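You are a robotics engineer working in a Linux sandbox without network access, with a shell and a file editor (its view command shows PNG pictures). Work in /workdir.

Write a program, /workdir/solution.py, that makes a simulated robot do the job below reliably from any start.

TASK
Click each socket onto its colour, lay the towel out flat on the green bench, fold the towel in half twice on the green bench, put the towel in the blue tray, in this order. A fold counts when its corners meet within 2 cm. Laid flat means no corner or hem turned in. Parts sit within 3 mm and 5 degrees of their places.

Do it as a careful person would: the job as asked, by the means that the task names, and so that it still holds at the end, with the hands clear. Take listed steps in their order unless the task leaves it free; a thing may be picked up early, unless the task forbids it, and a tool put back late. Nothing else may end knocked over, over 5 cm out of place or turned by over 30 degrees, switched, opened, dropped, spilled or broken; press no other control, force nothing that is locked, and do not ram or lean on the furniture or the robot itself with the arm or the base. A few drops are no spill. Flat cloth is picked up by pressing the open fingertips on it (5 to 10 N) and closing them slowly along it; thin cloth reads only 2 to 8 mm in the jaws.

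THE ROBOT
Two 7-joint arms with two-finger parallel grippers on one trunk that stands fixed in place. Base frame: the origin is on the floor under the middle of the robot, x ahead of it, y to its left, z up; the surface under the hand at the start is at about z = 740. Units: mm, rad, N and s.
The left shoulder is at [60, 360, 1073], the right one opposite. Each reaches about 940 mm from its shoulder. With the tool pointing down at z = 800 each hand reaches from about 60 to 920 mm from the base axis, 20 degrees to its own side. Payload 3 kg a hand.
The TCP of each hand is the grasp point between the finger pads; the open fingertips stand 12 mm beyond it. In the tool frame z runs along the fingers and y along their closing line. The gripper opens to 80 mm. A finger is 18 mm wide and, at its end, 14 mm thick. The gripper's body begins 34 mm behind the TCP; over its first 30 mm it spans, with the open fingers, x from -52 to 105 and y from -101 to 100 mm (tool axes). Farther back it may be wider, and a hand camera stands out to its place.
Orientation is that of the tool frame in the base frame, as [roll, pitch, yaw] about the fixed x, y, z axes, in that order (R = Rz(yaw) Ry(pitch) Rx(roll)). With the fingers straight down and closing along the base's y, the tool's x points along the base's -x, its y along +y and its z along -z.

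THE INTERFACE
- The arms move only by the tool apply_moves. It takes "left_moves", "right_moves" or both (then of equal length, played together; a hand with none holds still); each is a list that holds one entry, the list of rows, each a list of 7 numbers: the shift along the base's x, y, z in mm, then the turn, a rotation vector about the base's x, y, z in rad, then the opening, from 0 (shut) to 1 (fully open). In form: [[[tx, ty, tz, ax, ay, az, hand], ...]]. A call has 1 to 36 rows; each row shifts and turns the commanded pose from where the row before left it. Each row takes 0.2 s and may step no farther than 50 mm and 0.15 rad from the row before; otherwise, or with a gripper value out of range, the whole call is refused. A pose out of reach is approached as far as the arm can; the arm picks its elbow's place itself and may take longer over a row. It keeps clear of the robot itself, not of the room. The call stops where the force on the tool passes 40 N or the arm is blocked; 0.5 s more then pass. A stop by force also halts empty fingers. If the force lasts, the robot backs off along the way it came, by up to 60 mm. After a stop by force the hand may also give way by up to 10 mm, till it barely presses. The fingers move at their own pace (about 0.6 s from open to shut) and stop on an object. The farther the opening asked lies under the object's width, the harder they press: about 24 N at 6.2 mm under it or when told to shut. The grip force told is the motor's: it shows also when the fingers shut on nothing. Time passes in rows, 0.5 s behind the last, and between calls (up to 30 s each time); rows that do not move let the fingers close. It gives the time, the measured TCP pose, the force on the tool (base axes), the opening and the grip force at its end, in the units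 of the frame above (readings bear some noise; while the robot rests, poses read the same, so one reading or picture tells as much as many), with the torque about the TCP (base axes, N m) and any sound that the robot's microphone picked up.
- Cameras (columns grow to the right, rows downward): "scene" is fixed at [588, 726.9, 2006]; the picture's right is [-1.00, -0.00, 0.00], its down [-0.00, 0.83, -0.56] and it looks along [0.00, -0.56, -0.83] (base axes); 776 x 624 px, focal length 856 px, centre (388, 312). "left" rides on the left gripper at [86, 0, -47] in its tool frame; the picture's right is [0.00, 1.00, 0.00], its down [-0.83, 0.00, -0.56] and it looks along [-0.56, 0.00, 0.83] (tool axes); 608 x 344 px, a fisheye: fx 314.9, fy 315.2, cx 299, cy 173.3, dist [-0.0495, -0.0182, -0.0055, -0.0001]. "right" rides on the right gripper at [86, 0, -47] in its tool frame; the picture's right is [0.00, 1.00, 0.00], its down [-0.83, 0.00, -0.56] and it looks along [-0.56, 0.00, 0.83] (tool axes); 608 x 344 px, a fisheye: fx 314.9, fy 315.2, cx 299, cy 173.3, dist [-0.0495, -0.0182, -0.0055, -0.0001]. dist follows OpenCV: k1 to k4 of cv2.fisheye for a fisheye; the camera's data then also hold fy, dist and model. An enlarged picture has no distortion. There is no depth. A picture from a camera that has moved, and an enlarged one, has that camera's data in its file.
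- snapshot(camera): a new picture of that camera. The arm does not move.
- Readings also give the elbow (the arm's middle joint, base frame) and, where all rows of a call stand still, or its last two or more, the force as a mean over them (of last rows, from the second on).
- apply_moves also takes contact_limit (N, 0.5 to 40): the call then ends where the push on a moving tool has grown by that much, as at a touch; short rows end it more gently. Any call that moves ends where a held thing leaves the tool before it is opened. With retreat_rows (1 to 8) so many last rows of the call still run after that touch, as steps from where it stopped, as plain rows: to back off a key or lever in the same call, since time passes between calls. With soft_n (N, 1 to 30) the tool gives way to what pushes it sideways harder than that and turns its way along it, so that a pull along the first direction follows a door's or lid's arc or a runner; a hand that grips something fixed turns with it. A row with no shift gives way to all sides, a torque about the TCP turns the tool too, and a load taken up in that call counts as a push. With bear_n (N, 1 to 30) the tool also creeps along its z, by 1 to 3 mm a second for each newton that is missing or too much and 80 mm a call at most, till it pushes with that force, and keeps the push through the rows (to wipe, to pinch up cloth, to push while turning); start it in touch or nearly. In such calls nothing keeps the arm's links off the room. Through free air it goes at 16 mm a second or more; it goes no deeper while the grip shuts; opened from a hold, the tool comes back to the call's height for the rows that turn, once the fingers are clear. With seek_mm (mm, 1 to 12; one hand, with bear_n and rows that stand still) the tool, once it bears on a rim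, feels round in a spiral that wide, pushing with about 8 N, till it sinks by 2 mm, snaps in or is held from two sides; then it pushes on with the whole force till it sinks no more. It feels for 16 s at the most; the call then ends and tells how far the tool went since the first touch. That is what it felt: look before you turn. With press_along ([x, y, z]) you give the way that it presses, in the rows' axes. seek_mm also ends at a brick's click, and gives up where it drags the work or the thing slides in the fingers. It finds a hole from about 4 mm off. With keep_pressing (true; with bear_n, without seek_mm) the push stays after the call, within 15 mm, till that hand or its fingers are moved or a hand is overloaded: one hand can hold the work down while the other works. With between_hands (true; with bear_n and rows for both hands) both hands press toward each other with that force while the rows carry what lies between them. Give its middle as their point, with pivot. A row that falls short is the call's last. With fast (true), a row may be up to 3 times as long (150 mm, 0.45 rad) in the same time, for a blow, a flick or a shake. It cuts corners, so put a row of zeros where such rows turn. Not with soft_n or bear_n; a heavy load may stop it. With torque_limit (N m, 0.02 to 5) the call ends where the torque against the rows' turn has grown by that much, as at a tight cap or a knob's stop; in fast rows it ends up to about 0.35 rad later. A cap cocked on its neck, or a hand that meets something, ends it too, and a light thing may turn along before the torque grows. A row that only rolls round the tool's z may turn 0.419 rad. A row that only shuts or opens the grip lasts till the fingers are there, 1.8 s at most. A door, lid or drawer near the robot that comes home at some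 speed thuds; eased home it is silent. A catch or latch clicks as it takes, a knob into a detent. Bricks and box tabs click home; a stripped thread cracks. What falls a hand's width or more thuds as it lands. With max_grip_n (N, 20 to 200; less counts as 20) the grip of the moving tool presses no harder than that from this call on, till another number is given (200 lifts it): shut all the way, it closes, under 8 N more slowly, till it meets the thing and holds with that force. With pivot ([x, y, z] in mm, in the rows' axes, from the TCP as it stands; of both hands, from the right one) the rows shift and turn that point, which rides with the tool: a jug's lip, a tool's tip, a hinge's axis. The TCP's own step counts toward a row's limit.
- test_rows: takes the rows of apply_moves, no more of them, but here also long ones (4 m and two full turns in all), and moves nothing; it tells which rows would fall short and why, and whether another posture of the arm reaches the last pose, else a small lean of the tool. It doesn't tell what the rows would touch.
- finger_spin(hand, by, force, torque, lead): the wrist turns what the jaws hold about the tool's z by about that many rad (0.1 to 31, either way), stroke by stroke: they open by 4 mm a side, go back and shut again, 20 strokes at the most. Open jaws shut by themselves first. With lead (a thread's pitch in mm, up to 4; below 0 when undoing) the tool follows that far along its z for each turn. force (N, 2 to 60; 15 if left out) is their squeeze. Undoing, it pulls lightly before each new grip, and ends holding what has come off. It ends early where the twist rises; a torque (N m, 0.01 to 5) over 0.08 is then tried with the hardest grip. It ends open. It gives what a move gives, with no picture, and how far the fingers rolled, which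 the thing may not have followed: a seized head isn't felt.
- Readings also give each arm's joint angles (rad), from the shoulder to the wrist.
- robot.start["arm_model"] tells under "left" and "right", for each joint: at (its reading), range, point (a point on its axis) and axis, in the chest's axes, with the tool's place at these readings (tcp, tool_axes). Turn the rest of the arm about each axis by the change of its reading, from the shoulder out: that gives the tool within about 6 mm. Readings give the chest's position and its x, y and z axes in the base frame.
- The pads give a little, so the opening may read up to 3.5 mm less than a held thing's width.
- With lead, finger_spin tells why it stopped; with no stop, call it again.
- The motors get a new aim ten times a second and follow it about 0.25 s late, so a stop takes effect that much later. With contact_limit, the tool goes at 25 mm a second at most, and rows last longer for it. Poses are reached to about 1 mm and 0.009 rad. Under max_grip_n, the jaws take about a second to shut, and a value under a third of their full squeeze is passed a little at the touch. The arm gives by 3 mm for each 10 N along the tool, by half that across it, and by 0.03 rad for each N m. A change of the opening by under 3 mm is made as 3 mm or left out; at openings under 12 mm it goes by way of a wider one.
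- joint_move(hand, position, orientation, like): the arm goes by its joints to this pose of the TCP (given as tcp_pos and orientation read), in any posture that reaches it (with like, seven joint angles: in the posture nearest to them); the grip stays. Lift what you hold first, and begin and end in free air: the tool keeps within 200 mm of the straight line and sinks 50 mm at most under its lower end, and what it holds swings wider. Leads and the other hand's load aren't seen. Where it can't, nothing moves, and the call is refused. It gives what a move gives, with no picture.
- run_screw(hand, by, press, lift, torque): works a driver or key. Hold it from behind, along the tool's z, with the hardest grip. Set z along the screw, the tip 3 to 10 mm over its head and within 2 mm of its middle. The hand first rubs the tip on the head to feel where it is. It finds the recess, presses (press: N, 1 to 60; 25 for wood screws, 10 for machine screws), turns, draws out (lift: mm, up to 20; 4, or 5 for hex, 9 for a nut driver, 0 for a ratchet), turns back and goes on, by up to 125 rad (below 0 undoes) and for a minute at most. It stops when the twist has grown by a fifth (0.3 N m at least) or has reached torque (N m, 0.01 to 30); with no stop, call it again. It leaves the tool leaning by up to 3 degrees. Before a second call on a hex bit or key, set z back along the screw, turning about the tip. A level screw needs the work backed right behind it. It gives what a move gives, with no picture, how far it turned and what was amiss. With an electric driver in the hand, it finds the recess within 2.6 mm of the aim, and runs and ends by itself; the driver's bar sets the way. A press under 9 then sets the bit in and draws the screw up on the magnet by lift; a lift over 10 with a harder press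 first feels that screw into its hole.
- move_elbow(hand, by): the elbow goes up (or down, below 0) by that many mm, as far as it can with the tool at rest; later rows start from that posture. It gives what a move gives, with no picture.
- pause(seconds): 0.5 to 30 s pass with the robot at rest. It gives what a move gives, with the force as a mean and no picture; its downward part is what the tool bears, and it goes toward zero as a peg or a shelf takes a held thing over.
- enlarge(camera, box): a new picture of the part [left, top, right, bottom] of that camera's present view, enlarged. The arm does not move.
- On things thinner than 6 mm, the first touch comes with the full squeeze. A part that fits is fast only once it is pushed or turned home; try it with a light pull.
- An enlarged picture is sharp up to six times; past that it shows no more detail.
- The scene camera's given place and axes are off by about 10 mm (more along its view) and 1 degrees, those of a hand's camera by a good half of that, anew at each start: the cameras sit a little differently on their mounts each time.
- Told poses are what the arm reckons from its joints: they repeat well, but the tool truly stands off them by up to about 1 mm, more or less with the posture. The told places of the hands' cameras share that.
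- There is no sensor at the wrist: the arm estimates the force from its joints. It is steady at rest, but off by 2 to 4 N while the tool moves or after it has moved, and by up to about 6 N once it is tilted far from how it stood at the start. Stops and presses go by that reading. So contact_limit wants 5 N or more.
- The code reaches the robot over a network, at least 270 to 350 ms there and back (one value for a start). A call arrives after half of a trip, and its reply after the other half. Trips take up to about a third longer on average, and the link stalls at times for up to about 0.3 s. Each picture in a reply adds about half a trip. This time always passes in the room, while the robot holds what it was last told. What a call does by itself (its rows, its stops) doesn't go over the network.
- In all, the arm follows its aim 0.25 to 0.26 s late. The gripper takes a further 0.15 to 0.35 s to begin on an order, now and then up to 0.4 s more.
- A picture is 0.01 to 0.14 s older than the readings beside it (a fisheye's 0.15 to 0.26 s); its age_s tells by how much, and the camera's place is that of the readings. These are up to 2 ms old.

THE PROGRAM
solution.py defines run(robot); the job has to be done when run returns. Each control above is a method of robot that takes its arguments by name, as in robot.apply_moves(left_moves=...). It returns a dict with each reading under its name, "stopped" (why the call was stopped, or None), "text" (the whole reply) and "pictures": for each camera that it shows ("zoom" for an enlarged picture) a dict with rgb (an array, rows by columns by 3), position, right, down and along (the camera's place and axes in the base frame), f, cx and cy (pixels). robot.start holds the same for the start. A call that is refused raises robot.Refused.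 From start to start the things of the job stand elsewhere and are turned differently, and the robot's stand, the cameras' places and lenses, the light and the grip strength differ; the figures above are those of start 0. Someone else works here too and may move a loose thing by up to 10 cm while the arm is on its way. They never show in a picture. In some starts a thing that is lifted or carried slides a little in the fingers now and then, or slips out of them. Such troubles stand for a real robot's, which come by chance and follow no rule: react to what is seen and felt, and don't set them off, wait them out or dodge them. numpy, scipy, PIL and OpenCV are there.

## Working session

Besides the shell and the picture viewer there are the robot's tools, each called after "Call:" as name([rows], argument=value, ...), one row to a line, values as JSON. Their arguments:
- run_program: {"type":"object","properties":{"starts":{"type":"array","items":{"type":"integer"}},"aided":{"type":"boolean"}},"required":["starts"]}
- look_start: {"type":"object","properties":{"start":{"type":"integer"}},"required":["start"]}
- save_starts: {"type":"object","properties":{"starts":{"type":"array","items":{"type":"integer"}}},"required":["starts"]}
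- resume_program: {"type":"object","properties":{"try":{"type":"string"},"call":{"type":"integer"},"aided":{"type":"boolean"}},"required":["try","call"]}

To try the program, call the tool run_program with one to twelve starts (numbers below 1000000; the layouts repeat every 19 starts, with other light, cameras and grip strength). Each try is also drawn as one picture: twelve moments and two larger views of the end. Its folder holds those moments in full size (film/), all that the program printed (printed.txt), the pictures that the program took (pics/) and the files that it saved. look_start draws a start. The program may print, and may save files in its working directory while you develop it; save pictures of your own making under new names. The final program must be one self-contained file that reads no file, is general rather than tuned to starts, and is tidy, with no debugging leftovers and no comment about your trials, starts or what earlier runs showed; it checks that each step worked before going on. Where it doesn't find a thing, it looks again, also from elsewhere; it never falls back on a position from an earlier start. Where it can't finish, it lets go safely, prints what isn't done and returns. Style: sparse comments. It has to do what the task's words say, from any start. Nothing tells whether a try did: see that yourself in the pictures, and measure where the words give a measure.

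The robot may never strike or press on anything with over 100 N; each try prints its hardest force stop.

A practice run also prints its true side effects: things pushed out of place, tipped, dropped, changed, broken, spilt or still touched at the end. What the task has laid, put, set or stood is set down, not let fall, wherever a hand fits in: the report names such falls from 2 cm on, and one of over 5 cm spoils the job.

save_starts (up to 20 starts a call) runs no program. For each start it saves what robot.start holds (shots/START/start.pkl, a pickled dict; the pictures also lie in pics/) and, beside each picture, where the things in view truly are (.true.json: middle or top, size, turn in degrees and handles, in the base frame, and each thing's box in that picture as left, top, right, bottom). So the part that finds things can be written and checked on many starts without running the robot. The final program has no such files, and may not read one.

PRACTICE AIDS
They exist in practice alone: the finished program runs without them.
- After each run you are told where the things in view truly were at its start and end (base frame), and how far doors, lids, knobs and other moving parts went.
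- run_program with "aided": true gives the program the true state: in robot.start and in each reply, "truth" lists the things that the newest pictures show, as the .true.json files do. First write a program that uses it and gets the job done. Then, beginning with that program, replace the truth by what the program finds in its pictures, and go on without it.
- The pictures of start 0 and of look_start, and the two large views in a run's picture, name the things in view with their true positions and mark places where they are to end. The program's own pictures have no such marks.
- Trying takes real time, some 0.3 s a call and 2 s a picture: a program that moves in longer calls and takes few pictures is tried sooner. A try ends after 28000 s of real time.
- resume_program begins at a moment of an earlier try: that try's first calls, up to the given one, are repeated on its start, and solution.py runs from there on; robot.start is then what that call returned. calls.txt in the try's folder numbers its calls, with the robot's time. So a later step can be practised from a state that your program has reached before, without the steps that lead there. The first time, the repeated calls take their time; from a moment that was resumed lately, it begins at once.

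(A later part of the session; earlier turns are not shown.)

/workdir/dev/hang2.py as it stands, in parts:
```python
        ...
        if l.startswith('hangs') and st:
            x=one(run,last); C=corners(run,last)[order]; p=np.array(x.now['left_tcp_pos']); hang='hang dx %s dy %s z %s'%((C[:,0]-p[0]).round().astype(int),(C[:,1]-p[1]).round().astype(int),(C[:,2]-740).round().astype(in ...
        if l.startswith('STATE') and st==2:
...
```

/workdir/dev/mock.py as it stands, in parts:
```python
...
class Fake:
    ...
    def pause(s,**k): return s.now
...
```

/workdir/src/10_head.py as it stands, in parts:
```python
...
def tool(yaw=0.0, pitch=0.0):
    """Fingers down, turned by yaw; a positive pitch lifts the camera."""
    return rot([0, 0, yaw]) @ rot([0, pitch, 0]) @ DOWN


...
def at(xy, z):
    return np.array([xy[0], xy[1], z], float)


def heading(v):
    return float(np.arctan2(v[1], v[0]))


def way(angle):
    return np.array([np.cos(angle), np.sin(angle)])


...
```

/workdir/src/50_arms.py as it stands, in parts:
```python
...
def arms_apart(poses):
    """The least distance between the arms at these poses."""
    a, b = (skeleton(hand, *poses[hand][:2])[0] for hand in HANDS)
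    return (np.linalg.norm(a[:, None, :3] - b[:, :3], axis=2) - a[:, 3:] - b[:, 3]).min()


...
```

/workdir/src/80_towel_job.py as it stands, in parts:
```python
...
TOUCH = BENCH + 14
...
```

View /workdir/dev/v.png

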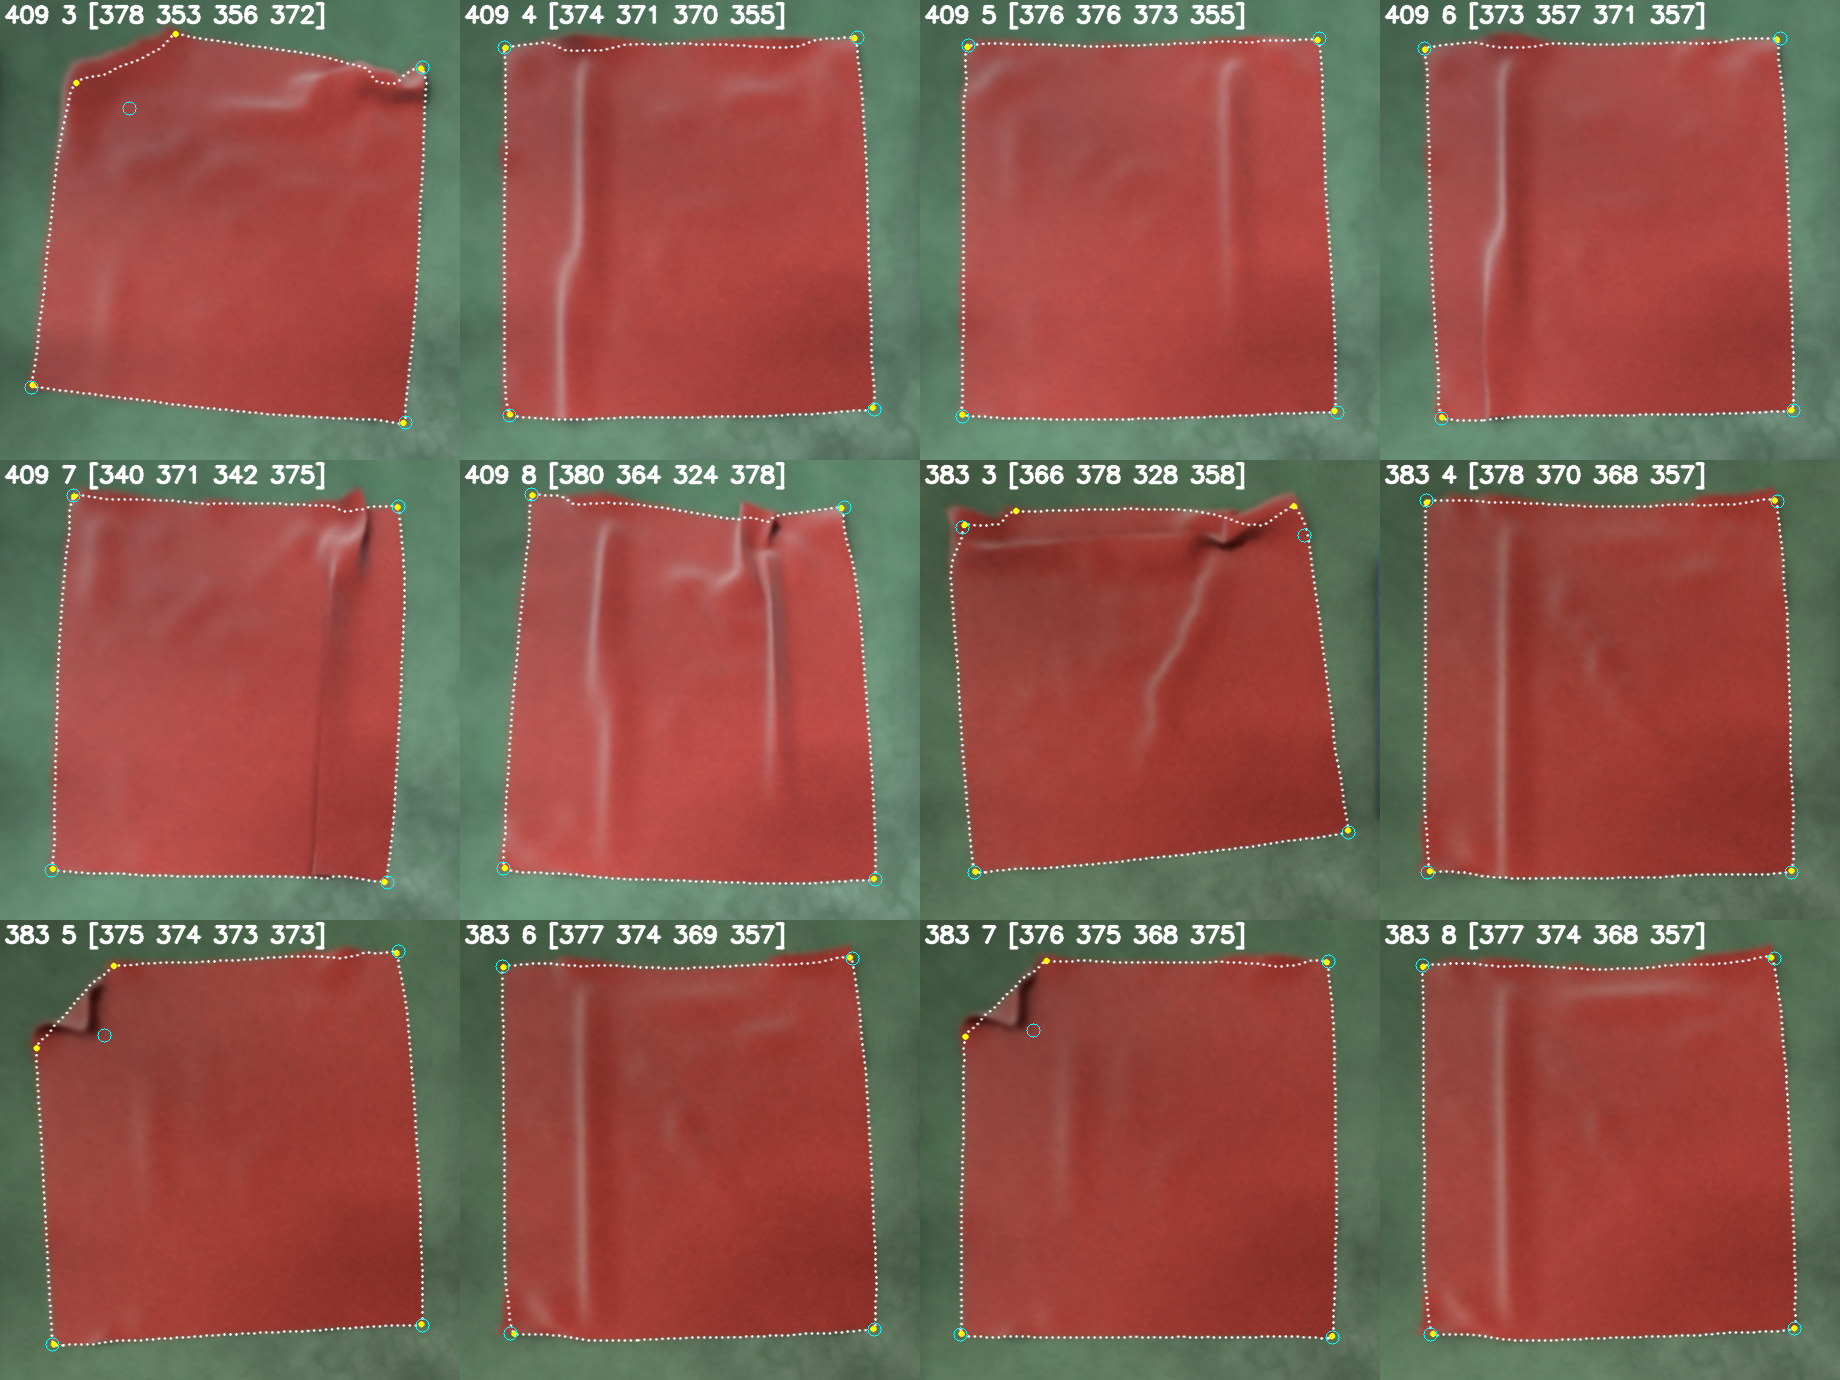

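```bash
cd /workdir; sed -n 1,45p src/20_view.py | grep -n "self\.\w* *[=,]" | head; sed -i 's/im=x.rgb/im=x.image/' dev/hang2.py; sed -n '/^def draw/,$p' dev/ld.py
```

```text
def draw(T,k=0,r=260,marks=True,centre=None,text=None):
    im=np.uint8(T.maps[k][0]).copy(); g=T.grid
    if marks:
        dots(im,g.pixel(T.outline[::6]),(255,255,255),0.7)
        for t in T.tips(): dots(im,g.pixel(t.xy),(255,255,0),2.5)
        if tw(T.views[-1]):
            for n,c in enumerate(tw(T.views[-1])['own_corners']):
                u=g.pixel(np.array(c)); cv2.circle(im,(int(u[0]),int(u[1])),7,(0,255,255),1)
    u=np.clip(g.pixel((T.outline.min(0)+T.outline.max(0))/2 if centre is None else centre).astype(int),r,800-r)
    im=im[u[1]-r:u[1]+r,u[0]-r:u[0]+r][::-1,::-1].copy()
    if text: cv2.putText(im,text,(4,22),0,0.75,(255,255,255),2,cv2.LINE_AA)
    return im
```

```bash
cd /workdir; sed -n '/^class View/,/^class Grid/p' src/20_view.py | head -70
```

```text
class View:
    """A picture without distortion; mount is the camera's error as a shift and a turn in its own axes."""

    def __init__(self, picture, camera, mount):
        self.camera = camera
        self.img = blur(picture["rgb"], 0.8)
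        self.told = camera_pose(picture)
        self.f = picture["f"]
        self.centre = np.array([picture["cx"], picture["cy"]]) - 0.5
        self.free = np.ones(self.img.shape[:2], np.float32)
        self.fields = {}
        self.set_mount(mount)

    def set_mount(self, mount):
        p, axes = self.told
        self.p, self.axes = p + axes @ mount[:3], axes @ rot(mount[3:])

    def project(self, points):
        q = (np.asarray(points, float) - self.p) @ self.axes
        return self.centre + self.f * q[..., :2] / np.maximum(q[..., 2:], 1e-3)

    def scale(self, point):
        """Pixels per mm at a point."""
        return self.f / max((point - self.p) @ self.axes[:, 2], 20.0)

    def hide(self, points):
        """Leaves out the part of the picture that a convex thing covers."""
        uv = np.clip(self.project(points), -9999, 9999).astype(np.int32)
        cv2.fillConvexPoly(self.free, cv2.convexHull(uv), 0)

    def sample(self, uv, image=None):
        image = self.img if image is None else image
        flat = np.clip(uv.reshape(-1, 2), -9, 9999).astype(np.float32)
        grid = np.resize(flat, (-(-len(flat) // 1024), 1024, 2))
        out = cv2.remap(image, grid, None, cv2.INTER_LINEAR)
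        return out.reshape((-1,) + image.shape[2:])[:len(flat)].reshape(uv.shape[:-1] + image.shape[2:])

    def sees(self, points):
        return self.sample(self.project(points), self.free)

    def flatten(self, grid, z):
        """The picture laid onto a level plane, and where that plane is in view."""
        uv = self.project(grid.points(z))
        return self.sample(uv), self.sample(uv, self.free)

    def edge_field(self, sigma):
        """The way of the edges at each pixel (as a doubled angle), whatever their contrast."""
        sigma = max(round(2 * sigma) / 2, 0.5)
        if sigma not in self.fields:
            self.fields[sigma] = blur(edge_ways(blur(self.img, 0.3 + sigma / 3)), sigma) * self.free[..., None]
        return self.fields[sigma]


def edge_ways(image):
    gx, gy = (cv2.Sobel(image, cv2.CV_32F, *d, scale=0.125) for d in ((1, 0), (0, 1)))
    xx, yy, xy = (gx * gx).sum(2), (gy * gy).sum(2), (gx * gy).sum(2)
    return np.dstack([xx - yy, 2 * xy]) / (xx + yy + 12)[..., None]


class Grid:
```

```bash
cd /workdir; sed -i 's/im=x.image/im=x.img/' dev/hang2.py; python3 dev/hang2.py '057_*'; python3 dev/hang2.py '068_*'
```

```text
380 flat z [12  1  5  4] far 360 near 373 | strip z [7 1 1 9] hang dx [-31 -20  -9  28] dy [10 12 -9 15] z [-17 -26 -14 -22] bench [ 5  8 -8  0]
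381 flat z [ 1  1 11  8] far 364 near 371 | strip z [4 3 1 9] hang dx [-23 -19   2  20] dy [12  5 10 10] z [-19 -29 -28 -21] bench [ -4   2  -2 -13]
383 flat z [1 1 1 1] far 350 near 371 | strip z [2 1 1 2] hang dx [-13   2  18  15] dy [22 20 18 25] z [-11 -26 -25 -21] bench [ -9   0   0 -10]
393 flat z [8 1 6 1] far 360 near 374 | strip z [8 1 1 3] hang dx [-17   0   3  22] dy [17 10 10  9] z [-24 -40 -43 -35] bench [-11   0   0  -7]
393 flat z [8 1 8 5] far 357 near 372 | strip z [7 1 1 5] hang dx [-34 -21  -9  19] dy [ 4  0 -1  6] z [-14 -25 -28 -10] bench [ -3   0   0 -19]
396 flat z [1 1 1 1] far 356 near 373 | strip z [4 2 1 2] hang dx [-18 -16  13  23] dy [24 15 23 23] z [-22 -29 -26 -19] bench [  0   2  -2 -20]
398 flat z [1 1 1 1] far 355 near 375 | strip z [3 1 1 2] hang dx [10 12 13 37] dy [  4   3 -24 -12] z [-19 -40 -38 -16] bench [-18   0   0 -29]
405 flat z [ 1  8  1 11] far 362 near 374 | strip z [ 3  1  1 10] hang dx [-20   1   2  26] dy [6 6 2 8] z [-36 -42 -44 -23] bench [ -3   1  -1 -21]
410 flat z [10  1  2  9] far 365 near 375 | strip z [12  1  1  9] hang dx [-17 -12  -7  36] dy [5 6 5 5] z [-14 -21 -20 -15] bench [ -1   1  -1 -18]
413 flat z [1 1 1 1] far 357 near 365 | strip z [2 1 1 1] hang dx [-16 -12  10  23] dy [22  7  7 19] z [-19 -28 -41 -16] bench [ -8  -2   2 -24]
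413 flat z [ 1  1  1 16] far 360 near 370 | strip z [ 2  1  4 19] hang dx [-4 -5 15 28] dy [  3  -5  -3 -12] z [-40 -48 -47 -36] bench [ -3   2  -2 -13]
383 flat z [ 1  3  2 17] far 368 near 372 | strip z [ 2  1  1 18] hang dx [-15 -15   1  28] dy [ 13  -6 -24 -14] z [-15 -19 -21  -4] bench [  3   3  -3 -20]
409 flat z [ 1  1  1 18] far 365 near 366 | strip z [ 4  2  1 22] hang dx [-34 -19  17  37] dy [ 0 -3  1 -4] z [-15 -20 -24  -4] bench [  0   0   0 -17]
420 flat z [ 1  1  1 17] far 355 near 368 | strip z [ 3  1  1 10] hang dx [-36 -14   2  38] dy [11  7 11  9] z [-14 -23 -19   8] bench [  2   3  -3 -36]
422 flat z [1 1 1 1] far 371 near 372 | strip z [3 1 1 2] hang dx [-25 -12   9  17] dy [8 7 2 7] z [-22 -27 -32 -17] bench [ -2  -1   1 -19]
422 flat z [8 7 1 7] far 366 near 372 | strip z [7 1 1 9] hang dx [-16  10  14  30] dy [9 7 8 1] z [-14 -20 -23 -17] bench [ -2  -1   1 -12]
423 flat z [1 1 7 1] far 370 near 373 | strip z [2 1 1 2] hang dx [-34 -24 -12 -11] dy [11  4  0  7] z [-10 -20 -23 -10] bench [  1   3  -3 -18]
423 flat z [ 1  8  1 14] far 372 near 373 | strip z [ 2  1  7 15] hang dx [-38 -28 -10  38] dy [ 10  -1  -6 -18] z [-11 -16 -22   1] bench [ -1   2  -2 -39]
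425 flat z [ 1  5  7 14] far 360 near 372 | strip z [ 2  1  1 15] hang dx [-20  -1  -4  30] dy [  2  -2 -14 -23] z [  3   0 -19  -5] bench [ -7 -10  10 -10]
427 flat z [ 1  1  1 13] far 369 near 372 | strip z [ 1  1  1 13] hang dx [-16 -14  21  41] dy [12  6  1  9] z [-11 -17 -19   8] bench [  2   1  -1 -95]
429 flat z [1 1 2 1] far 364 near 373 | strip z [6 8 1 3] hang dx [-26 -26  -3   4] dy [6 2 4 0] z [-10 -25 -25 -21] bench [ -9   1  -1 -11]
431 flat z [ 1  1 10  5] far 370 near 368 | strip z [1 1 2 6] hang dx [ 5 -3  6 16] dy [ 0 -5 -1 10] z [ -8 -21 -19 -17] bench [  4   5  -5 -15]
431 flat z [ 1  1 11  5] far 375 near 369 | strip z [5 3 1 3] hang dx [-28 -24  -7  10] dy [ 4 -7 -7  0] z [-15 -20 -23 -21] bench [ -2   1  -1 -15]
433 flat z [9 4 1 1] far 354 near 371 | strip z [11  1  1  1] hang dx [-26 -19   0  18] dy [ 16   2 -34  -5] z [ -5 -10 -58 -12] bench [-27 -23  23 -19]
436 flat z [1 1 1 1] far 357 near 377 | strip z [3 2 1 2] hang dx [-32 -14  -6   0] dy [-1  0 -3  4] z [-11 -19 -23 -10] bench [  0   1  -1 -15]
```

View /workdir/dev/v.png

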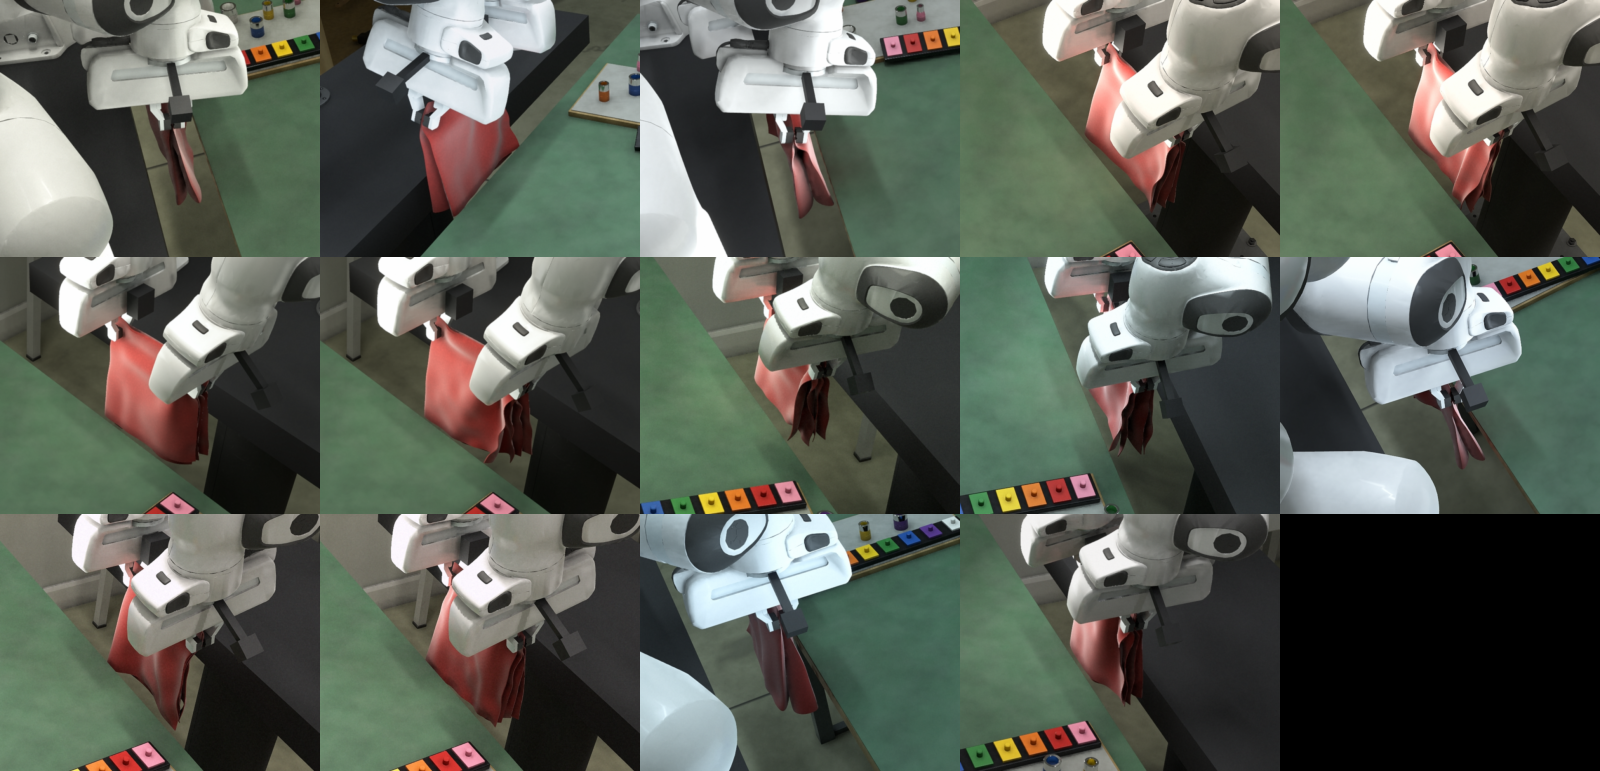

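```bash
cd /workdir; cp solution.py dev/solution_prev.py; cat > solution.py <<'E'
import time
def run(robot):
    t=time.time(); robot.pause(seconds=10); print(round(t%10000), round(time.time()%10000))
E
```

```text
(no output)
```

Call:
resume_program(try="068_start420", call=6)

```text
start 420: the program ran to its end; ended at 21 s after 1 calls; force stops 0; side effects: none; picture: runs/069_start420/film.png
truly, at the start (base frame, mm): socket rail middle [572.0, 67.0, 762.0], turned -97.0 degrees; banded socket middle [508.0, 159.0, 768.0], turned -169.0 degrees; banded socket middle [552.0, 249.0, 768.0], turned 40.0 degrees; banded socket middle [368.0, 245.0, 768.0], turned -154.0 degrees; banded socket middle [513.0, 227.0, 768.0], turned 58.0 degrees; banded socket middle [471.0, 163.0, 768.0], turned -65.0 degrees; banded socket middle [306.0, 188.0, 768.0], turned -114.0 degrees; banded socket middle [423.0, 287.0, 753.0], turned -1.0 degrees; banded socket middle [363.0, 138.0, 768.0], turned 154.0 degrees; towel middle [466.0, -168.0, 760.0], its own corners [[490.0, -194.0, 741.0], [544.0, -95.0, 750.0], [424.0, -86.0, 741.0], [405.0, -312.0, 769.0]], 28% lying open; green bench top [670.0, -160.0, 740.0], turned -90.0 degrees; towel tray top [447.0, -415.0, 744.0], turned -91.0 degrees; socket board middle [469.0, 167.0, 746.0], turned -91.0 degrees; blue tray middle [447.0, -415.0, 755.0], turned -91.0 degrees
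truly, at the end (base frame, mm): socket rail middle [572.0, 67.0, 762.0], turned -97.0 degrees; banded socket middle [508.0, 159.0, 768.0], turned -169.0 degrees; banded socket middle [552.0, 249.0, 768.0], turned 40.0 degrees; banded socket middle [368.0, 245.0, 768.0], turned -154.0 degrees; banded socket middle [513.0, 227.0, 768.0], turned 58.0 degrees; banded socket middle [471.0, 163.0, 768.0], turned -65.0 degrees; banded socket middle [306.0, 188.0, 768.0], turned -114.0 degrees; banded socket middle [423.0, 287.0, 753.0], turned -1.0 degrees; banded socket middle [363.0, 138.0, 768.0], turned 154.0 degrees; towel middle [466.0, -168.0, 760.0], its own corners [[490.0, -194.0, 741.0], [544.0, -95.0, 750.0], [424.0, -86.0, 741.0], [405.0, -312.0, 769.0]], 28% lying open; green bench top [670.0, -160.0, 740.0], turned -90.0 degrees; towel tray top [447.0, -415.0, 744.0], turned -91.0 degrees; socket board middle [469.0, 167.0, 746.0], turned -91.0 degrees
2982 2987
```

Call:
resume_program(try="068_start422", call=6)

```text
start 422: the program ran to its end; ended at 22 s after 1 calls; force stops 0; side effects: none; picture: runs/070_start422/film.png
truly, at the start (base frame, mm): socket rail middle [569.0, 243.0, 763.0], turned -87.0 degrees; banded socket middle [532.0, 304.0, 768.0], turned 173.0 degrees; banded socket middle [628.0, 431.0, 748.0], turned 1.0 degrees; banded socket middle [425.0, 311.0, 768.0], turned -70.0 degrees; banded socket middle [446.0, 351.0, 768.0], turned -159.0 degrees; banded socket middle [721.0, 376.0, 768.0], turned -176.0 degrees; banded socket middle [406.0, 359.0, 768.0], turned -88.0 degrees; banded socket middle [606.0, 336.0, 768.0], turned -67.0 degrees; banded socket middle [547.0, 383.0, 768.0], turned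 80.0 degrees; towel middle [607.0, -27.0, 760.0], its own corners [[644.0, -54.0, 741.0], [656.0, 58.0, 755.0], [557.0, 36.0, 741.0], [592.0, -166.0, 741.0]], 25% lying open; green bench top [770.0, -10.0, 740.0], turned -90.0 degrees; towel tray top [612.0, -366.0, 744.0], turned -97.0 degrees; socket board middle [566.0, 301.0, 746.0], turned -87.0 degrees; blue tray middle [612.0, -366.0, 755.0], turned -97.0 degrees
truly, at the end (base frame, mm): socket rail middle [569.0, 243.0, 763.0], turned -87.0 degrees; banded socket middle [532.0, 304.0, 768.0], turned 173.0 degrees; banded socket middle [628.0, 431.0, 748.0], turned 1.0 degrees; banded socket middle [425.0, 311.0, 768.0], turned -70.0 degrees; banded socket middle [446.0, 351.0, 768.0], turned -159.0 degrees; banded socket middle [721.0, 376.0, 768.0], turned -176.0 degrees; banded socket middle [406.0, 359.0, 768.0], turned -88.0 degrees; banded socket middle [606.0, 336.0, 768.0], turned -67.0 degrees; banded socket middle [547.0, 383.0, 768.0], turned 80.0 degrees; towel middle [607.0, -27.0, 760.0], its own corners [[644.0, -54.0, 741.0], [656.0, 58.0, 755.0], [557.0, 36.0, 741.0], [592.0, -166.0, 741.0]], 25% lying open; green bench top [770.0, -10.0, 740.0], turned -90.0 degrees; towel tray top [612.0, -366.0, 744.0], turned -97.0 degrees; socket board middle [566.0, 301.0, 746.0], turned -87.0 degrees
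3023 3028
```

```bash
cd /workdir; cat dev/dry.py | head -60; grep -h "^bench" runs/068_*/log.txt runs/057_*/log.txt | sort | uniq | awk '{printf "%d/%d ",$2,$3}'; cat > dev/k1.py <<'E'
exec(open('/workdir/dev/ld.py').read())
for ne in (255,305,355):
  for ll in (30,126,220):
    row=[]
    for phi in (0,-10,-20,-30,-40):
        w=way(np.radians(phi)); c=np.array([ne+160-2*phi,ll-215+phi*1.0])
        st={'left':(at(c-79*w,TOUCH),tool(heading(w),-0.2)),'right':(at(c+86*w,TOUCH),tool(heading(-w),-0.06))}
        st2={'right':(at(c-79*w,TOUCH),tool(heading(w),-0.2)),'left':(at(c+86*w,TOUCH),tool(heading(-w),-0.06))}
        row.append('%4d/%4d'%(arms_apart(st),arms_apart(st2)))
    w=way(np.radians(235)); c=np.array([max(ne+222,490),ll-240])
    print(ne,ll,row,'now %d'%arms_apart({'left':(at(c-79*w,TOUCH),tool(heading(w),-0.2)),'right':(at(c+86*w,TOUCH),tool(heading(-w),-0.06))}))
E
echo; python3 dev/k1.py
```

```text
exec(open('/workdir/dev/mock.py').read())
log=[]
def note(*a): log.append(a)
for n in map(int,sys.argv[1:] or range(19)):
    job=make_job(n); print('layout',n,job.middle,job.near_edge,round(job.left_limit),job.tray.place.middle)
    def survey(poly):
        def f():
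            job.views_round0(job.middle,350); return painted(poly)
        return f
    for off,ang in (((0,0),0),((20,0),0.1),((-20,0),-0.1)):
      try:
        sq=Rectangle(job.middle+off,ang,[187,187]).outline(); T=painted(sq)
        log.clear(); job.spread(T,False); print('   ',[l[:2] for l in log if '##' in l[0]]) if log[0][1]!=-1 else 0; job.spread(painted(Rectangle(job.middle+off,ang,[100,187]).outline()),True); job.survey=survey(sq); job.survey(); log.clear()
        job.drag(T,np.array([80.,0]))
        for k in range(4):
            log.clear(); job.sweep(T,k)
            if not log: print('   no sweep',T.corners[k])
            log.clear(); job.stretch(T,k)
            if not log: print('   no stretch',T.normals[k])
            T.gaps[k]=55; log.clear(); job.sweep(T,k); T.gaps[k]=0
            if not log: print('   no big sweep',T.corners[k])
        job.survey=survey(Rectangle(np.array([max(job.near_edge+222,490),job.left_limit-240])+off,heading(FIRST_LAY)+ang/2,[93,187]).outline()); S=job.fold_once(T)
        job.survey=survey(Rectangle(np.array([job.near_edge+215,job.middle[1]+40])+off,heading(SECOND_LAY),[93,93]).outline()); P=job.fold_again(S)
        job.put_in_tray(P)
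      except Trouble as e: print('   TROUBLE',off,e,[l[0] for l in log][-1:]); job.let_go()
252/79 254/158 254/165 254/57 254/75 254/79 254/81 254/97 256/-86 256/28 258/23 260/79 260/94 304/126 304/130 304/70 306/58 308/92 352/225 354/105 354/118 354/192 354/232 
255 30 ['   0/  38', '   6/  15', '  15/ -10', '  27/ -50', '  38/ -81'] now 88
255 126 ['   9/  29', '  19/   8', '  31/ -13', '  42/ -41', '  53/ -67'] now 88
255 220 ['  20/  18', '  33/   1', '  44/ -16', '  55/ -37', '  66/ -51'] now 88
305 30 ['  -6/  30', '   0/   6', '  11/ -27', '  23/ -59', '  36/ -90'] now 88
305 126 ['   2/  21', '  13/   0', '  26/ -26', '  39/ -57', '  50/ -86'] now 88
305 220 ['  12/  11', '  26/  -6', '  40/ -29', '  52/ -50', '  63/ -63'] now 88
355 30 [' -12/  22', '  -4/  -4', '   6/ -35', '  19/ -67', '  34/-100'] now 88
355 126 ['  -4/  13', '   7/  -8', '  20/ -41', '  35/ -80', '  48/-107'] now 88
355 220 ['   5/   4', '  19/ -16', '  34/ -42', '  49/ -65', '  60/ -76'] now 85
```

```bash
cd /workdir; grep -v "^  #" runs/061_start408/log.txt | cut -c1-170; cat dev/x28.py | head -40; ls runs/068_start409/ | grep -E "overlook|reach" | tail -12; ls runs/068_start429/ runs/068_start436 runs/068_start431 | grep -E "overlook" | tr '\n' ' '; cat dev/show.py
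```

```text
RESUMED 050_start408:127 412.00
VARIANT {'W': 52, 'in': 24, 'pin': 8, 'tilt': 0.03, 'pull': 18, 'N': 6, 'n': 2}
BEFORE u (-19 0 0 0) v (5 0 0 2) z (9 11 7 5) max 19
AFTER u (-18 1 -1 -5) v (8 0 0 5) z (9 11 5 5) max 20
AFTER u (-14 0 0 -5) v (8 0 0 4) z (9 12 5 5) max 16
real time 118.40
import os
HARD_CAP=2000
ORDER=None; HELD_FOURFOLD=1.5
def layers(job,tag,point=None):
    arms=job.arms
    v=arms.look('scene',at(arms.tcp('right'),770) if point is None else point,200)
    t=towel_truth(job)
    if not t: return note(tag,'no truth')
    C=np.array(t['own_corners'])[ORDER]; D=np.linalg.norm(C[:,None]-C,axis=2)
    r=np.linalg.norm(C-arms.tcp('right'),axis=1)
    note(tag,v.name,'L4-L3 %d L1-L2 %d L3-L2 %d max %d'%(r[0]-r[1],r[3]-r[2],r[1]-r[2],D.max()),'z',(C[:,2]-740).astype(int).tolist(),'w',arms.width('right'))
def uv(job,tag,out):
    C=np.array(towel_truth(job)['own_corners'])[ORDER]; D=np.linalg.norm(C[:,None]-C,axis=2); Q=C[:,:2]-C[1:3,:2].mean(0)
    note(tag,'u',(Q@-out).round().astype(int).tolist(),'v',(Q@across(out)).round().astype(int).tolist(),'z',(C[:,2]-740).astype(int).tolist(),'max %d'%D.max())
def set_order(job):
    global ORDER
    job.arms.look('scene',at(job.middle,745),250); C=np.array(towel_truth(job)['own_corners']); i=np.argsort(C[:,0])
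    a,b=i[:2][np.argsort(-C[i[:2],2])],i[2:][np.argsort(-C[i[2:],2])]
    ORDER=[a[0],a[1],b[1],b[0]]; note('ORDER',ORDER)
def tow2(job,packet,P):
    global SCOOP
    arms,place=job.arms,job.tray.place; SCOOP=P['W']
    k=packet.facing(SECOND_LAY); out=packet.normals[k]
    axes = rot(at(0.04 * across(out), 0)) @ tool(heading(out) + np.pi / 2)
    station = {"right": (at(packet.on_side(k) - (SCOOP / 2 - P.get('o',5)) * out + P.get('along',0)*across(out), TOUCH), axes)}
    job.hover(station,SCOOP); job.scoop(station,out); layers(job,'scooped'); arms.look('right',arms.tcp('right'),60)
    into = min(np.r_[place.axes.T, -place.axes.T], key=lambda axis: axis[1])
    p = arms.tcp("right"); tail=p[:2]-90*out; goals=[p+at(a*out,h) for a,h in P['lift']]+[at(place.middle + a * into, TOUCH + h) for a,h in P['path']]
    for n,q in enumerate(goals):
        stations=[]
        for r in np.linspace(p, q, int(norm(q - p) / 20) + 2)[1:]:
            if n>=len(P['lift']): tail = r[:2] + 90 * unit(tail - r[:2])
            else: tail=r[:2]-90*out
            stations.append({"right": (r, tool(heading(r[:2] - tail) + np.pi / 2))})
        p=q; job.carry(*stations)
        if n in P.get('looks',range(99)): layers(job,'at %d'%n)
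    arms.grip(["right"], [30]); arms.rise("right", BENCH + 120)
    job.tray.overlook(place.middle, 0.3, -0.2, 200); uv(job,'TRAY',into)
def tow3(job,packet,P):
    global SCOOP
v021_overlook.pkl
v022_overlook.pkl
v023_overlook.pkl
v087_overlook.pkl
v093_overlook.pkl
v095_overlook.pkl
v096_overlook.pkl
v023_overlook.pkl v024_overlook.pkl v084_overlook.pkl v086_overlook.pkl v087_overlook.pkl v021_overlook.pkl v022_overlook.pkl v066_overlook.pkl v068_overlook.pkl v069_overlook.pkl v117_overlook.pkl v119_overlook.pkl v021_overlook.pkl v022_overlook.pkl v062_overlook.pkl v064_overlook.pkl v065_overlook.pkl exec(open('/workdir/dev/ld.py').read())
vs=[v for p in sys.argv[1].split(',') for v in load(p)]
ims=[]
for v in vs:
    im=np.uint8(v.img).copy()
    if tw(v) and len(sys.argv)>4: dots(im,v.project(np.array(tw(v)['own_corners'])),(0,255,255),3)
    ims.append(im)
montage(ims,int(sys.argv[3]),int(sys.argv[2]))
```

```bash
cd /workdir; python3 dev/show.py '068_start409/v095*,068_start429/v086*,068_start436/v064*,068_start431/v068*,068_start409/v096*,068_start429/v087*,068_start436/v065*,068_start431/v069*' 460 4
```

```text
(no output)
```

View /workdir/dev/v.png

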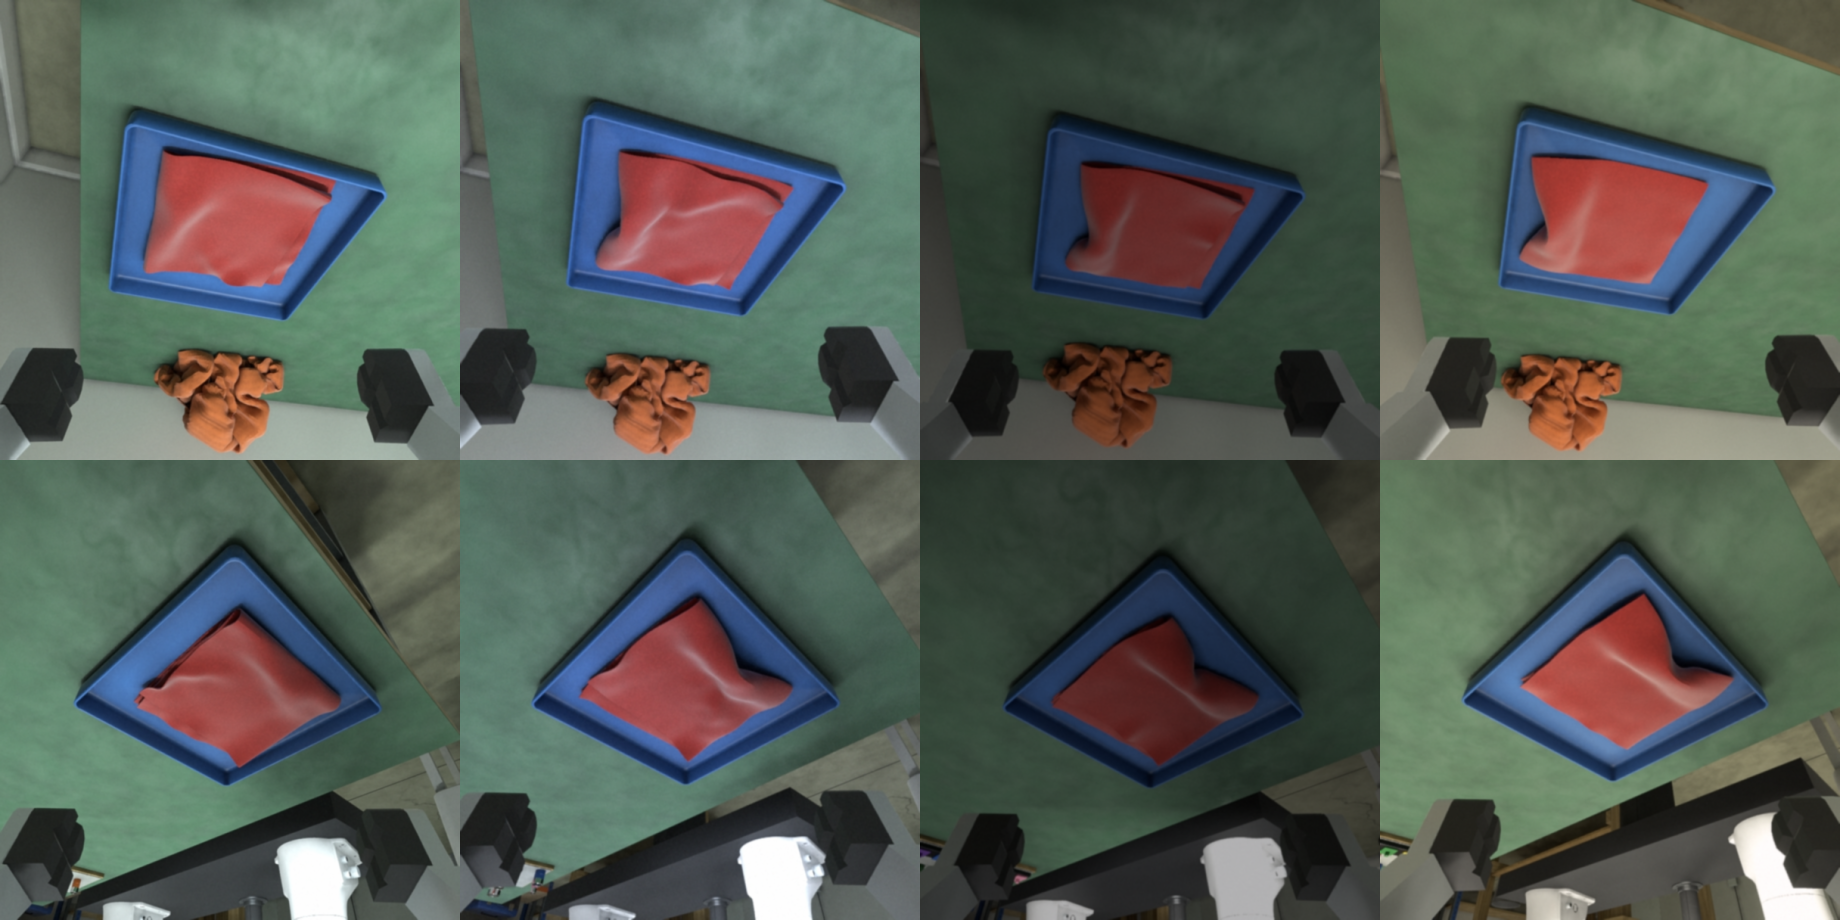

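```bash
cd /workdir; for v in 047 050; do echo "=== $v"; grep -n -E "PINCH|on_hem|def pinch|bear_n=7|def touch" dev/src_$v/80_towel_job.py | cut -c1-220; done; sed -n '/def fold_again/,/def /p' dev/src_047/80_towel_job.py; grep -h "^spine" runs/057_*/log.txt | cut -c1-20 | tr '\n' ' '; grep -A12 "## fold 2" runs/068_start431/log.txt | head -16 | cut -c1-200;  grep -A8 "## fold 2" runs/047_start388/log.txt | head -10 | cut -c1-220
```

```text
=== 047
10:PINCH, INSET = 42, 15
175:    def touch(self, station, opening):
186:    def pinch(self, station, opening, tries=3, least=HELD):
196:            arms.grip(station, [wide, *np.arange(wide, 0, -8), 0, 0, 0], bear_n=7 + more)
272:        poses = (self.pressing(hand, xy - INSET * out, heading(out) + turn, PINCH + 8) for turn in (np.pi / 2, -np.pi / 2))
293:            if max(strains) < 2.4 and self.possible(stations[0], *map(ease, stations[1:]), opening=PINCH):
326:                    self.hover({hand: (p, axes)}, PINCH)
327:                    self.pinch({hand: (p, axes)}, PINCH)
337:        self.hover(stations[0], PINCH)
338:        self.pinch(stations[0], PINCH, tries=2)
433:    def on_hem(self, hand, towel, side, inside, lean=0.0):
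441:            station = {hand: self.on_hem(hand, towel, near - SIDE[hand], 11) for hand in HANDS}
460:            station = {"left": self.on_hem("left", strip, spine + 2, 8, 0.25), "right": self.on_hem("right", strip, spine, 13, 0.06)}
463:            stroke = dict(station, left=self.on_hem("left", strip, spine + 2, 14) or station["left"])
=== 050
10:PINCH, WIDE_PINCH, SCOOP = 42, 52, 66
178:    def touch(self, station, opening):
189:    def pinch(self, station, opening, tries=3, double=()):
199:            arms.grip(station, [wide, *np.arange(wide, 0, -8), 0, 0, 0], bear_n=7 + more)
275:        poses = (self.pressing(hand, xy - INSET * out, heading(out) + turn, PINCH + 8) for turn in (np.pi / 2, -np.pi / 2))
296:            if max(strains) < 2.4 and self.possible(stations[0], *map(ease, stations[1:]), opening=PINCH):
329:                    self.hover({hand: (p, axes)}, PINCH)
330:                    self.touch({hand: (p, axes)}, PINCH)
331:                    self.pinch({hand: (p, axes)}, PINCH)
341:        self.hover(stations[0], PINCH)
342:        self.touch(stations[0], PINCH)
343:        self.pinch(stations[0], PINCH, tries=2)
438:    def on_hem(self, hand, towel, side, inside, lean=0.0):
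446:            station = {hand: self.on_hem(hand, towel, near - SIDE[hand], 11) for hand in HANDS}
450:            if self.reach_unmoved(towel, station, WIDE_PINCH):
451:                self.touch(station, WIDE_PINCH)
452:                self.pinch(station, WIDE_PINCH)
465:        self.touch({"left": pose}, WIDE_PINCH)
468:        self.arms.play({"left": [row + [WIDE_PINCH / 80] for row in rows]}, bear_n=6, pivot=[0, 0, -12.5])
474:            station = {"left": self.on_hem("left", strip, spine + 2, STROKE / 2 + 7, 0.25),
475:                       "right": self.on_hem("right", strip, spine, SPINE_IN, 0.06)}
482:            if self.reach_unmoved(strip, first, WIDE_PINCH):
485:                self.touch({"right": station["right"]}, WIDE_PINCH)
487:                self.pinch(station, WIDE_PINCH, double=["right"])
    def fold_again(self, strip):
        arms = self.arms
        for _ in range(3):
            spine = strip.facing(FIRST_LAY)
            station = {"left": self.on_hem("left", strip, spine + 2, 8, 0.25), "right": self.on_hem("right", strip, spine, 13, 0.06)}
            course = edge_course(np.array([self.near_edge - 45, self.middle[1] + 137]), SECOND_LAY)
            stations = self.fold_stations(station, strip.normals[(spine + 1) % 4], course)
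            stroke = dict(station, left=self.on_hem("left", strip, spine + 2, 14) or station["left"])
            note("## fold 2")
            if self.reach_unmoved(strip, stroke, 52):
                # Stroking the upper hem back bares the lower one, so that the fingers get both.
                self.touch(stroke, 52)
                arms.play({"left": [[*c * strip.normals[spine], 0, 0, 0, 0, 52 / 80] for c in (0, 0, 3, 3, 3, 0)]}, bear_n=5)
                arms.rise("left", TOUCH + 14)
                self.pinch(station, 52, least=HELD_DOUBLE)
                self.carry(*stations[:9])
                note("hangs", [arms.width(hand) for hand in HANDS], arms.look("scene", at(course[1][0], 800), 200).name, truth(self))
                self.carry(*stations[9:], step=20)
                self.release(HANDS, SECOND_LAY)
                packet = self.survey()
                if not packet.is_oblong(0, TOWEL / 2, TOWEL / 2, 15, 14):
                    raise Trouble("the second fold is not neat")
                return packet
            strip = self.survey()
        raise Trouble("the towel does not lie still")

    # -- into the tray

    def scoop(self, p, axes, out):
spine 11.90 56 v130_ spine 13.70 56 v128_ spine 12.50 56 v249_ spine 4.60 66 v118_s spine 3.80 66 v176_s spine 13.40 56 v127_ spine 14.40 56 v105_ spine 14.90 56 v102_ spine 3.50 66 v108_s spine 8.40 66 v166_s ## fold 2
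  #189 t=469 16  (l [609.7,48.1,815.1] (2 0 0) 52.10 0) (r [518.9,-87.8,815.9] (-1 -2 3) 52.10 0)  
  #190 v057_genexpr left
  #191 v058_genexpr right
  #192 t=472 2  (r [519.0,-88.6,766.0] (-1 -1 3) 69.90 0)  
  #193 t=473 3 {'contact_limit': 9} (r [519.4,-88.4,755.7] (-3 0 3) 69.90 0)  
  #194 t=479 13 {'bear_n': 7} (r [519.6,-88.2,754.1] (-1 0 7) 2.90 37)  
pinched (2.90)
  #195 t=483 7  (r [519.5,-88.3,754.4] (0 0 2) 59.80 0)  
  #196 t=485 3  (r [518.2,-89.1,772.0] (-1 -1 2) 77.70 0)  
  #197 t=486 1  (r [519.3,-89.3,766.4] (-1 0 2) 77.70 0)  
  #198 t=487 3 {'contact_limit': 9} (r [519.2,-87.7,755.6] (-2 -1 3) 77.70 0)  
  #199 t=492 14 {'bear_n': 8} (r [519.4,-87.4,754.2] (0 -2 7) 3.60 37)  
--
## fold 2
  #374 t=906 16  (l [615.1,47.9,814.0] (0 -1 -1) 52.10 0) (r [519.0,-85.8,815.2] (-3 -1 1) 51.70 0)  
## fold 2
  #324 t=634 16  (l [588.5,-81.4,813.8] (1 2 0) 51.90 0) (r [497.3,-212.7,814.4] (-1 0 1) 52.00 0)  
  #325 v096_genexpr left
  #326 v097_genexpr right
  #327 t=636 2  (l [589.0,-81.4,766.2] (0 0 1) 51.90 0) (r [497.9,-212.8,767.3] (-2 1 1) 52.00 0)  
  #328 t=638 3 {'contact_limit': 9} (l [589.7,-80.8,755.9] (0 0 1) 51.90 0) (r [498.0,-212.8,755.1] (0 0 0) 52.00 0)  
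  #329 t=640 6 {'bear_n': 5} (l [584.9,-88.1,755.2] (0 1 5) 51.90 0)  
  #330 t=641 1  (l [584.7,-87.8,765.4] (0 1 -1) 51.90 0)  
  #331 t=644 2  (l [592.7,-76.6,769.2] (0 0 1) 51.90 0) (r [498.2,-213.6,766.8] (-1 -1 0) 52.00 0)  
--
```

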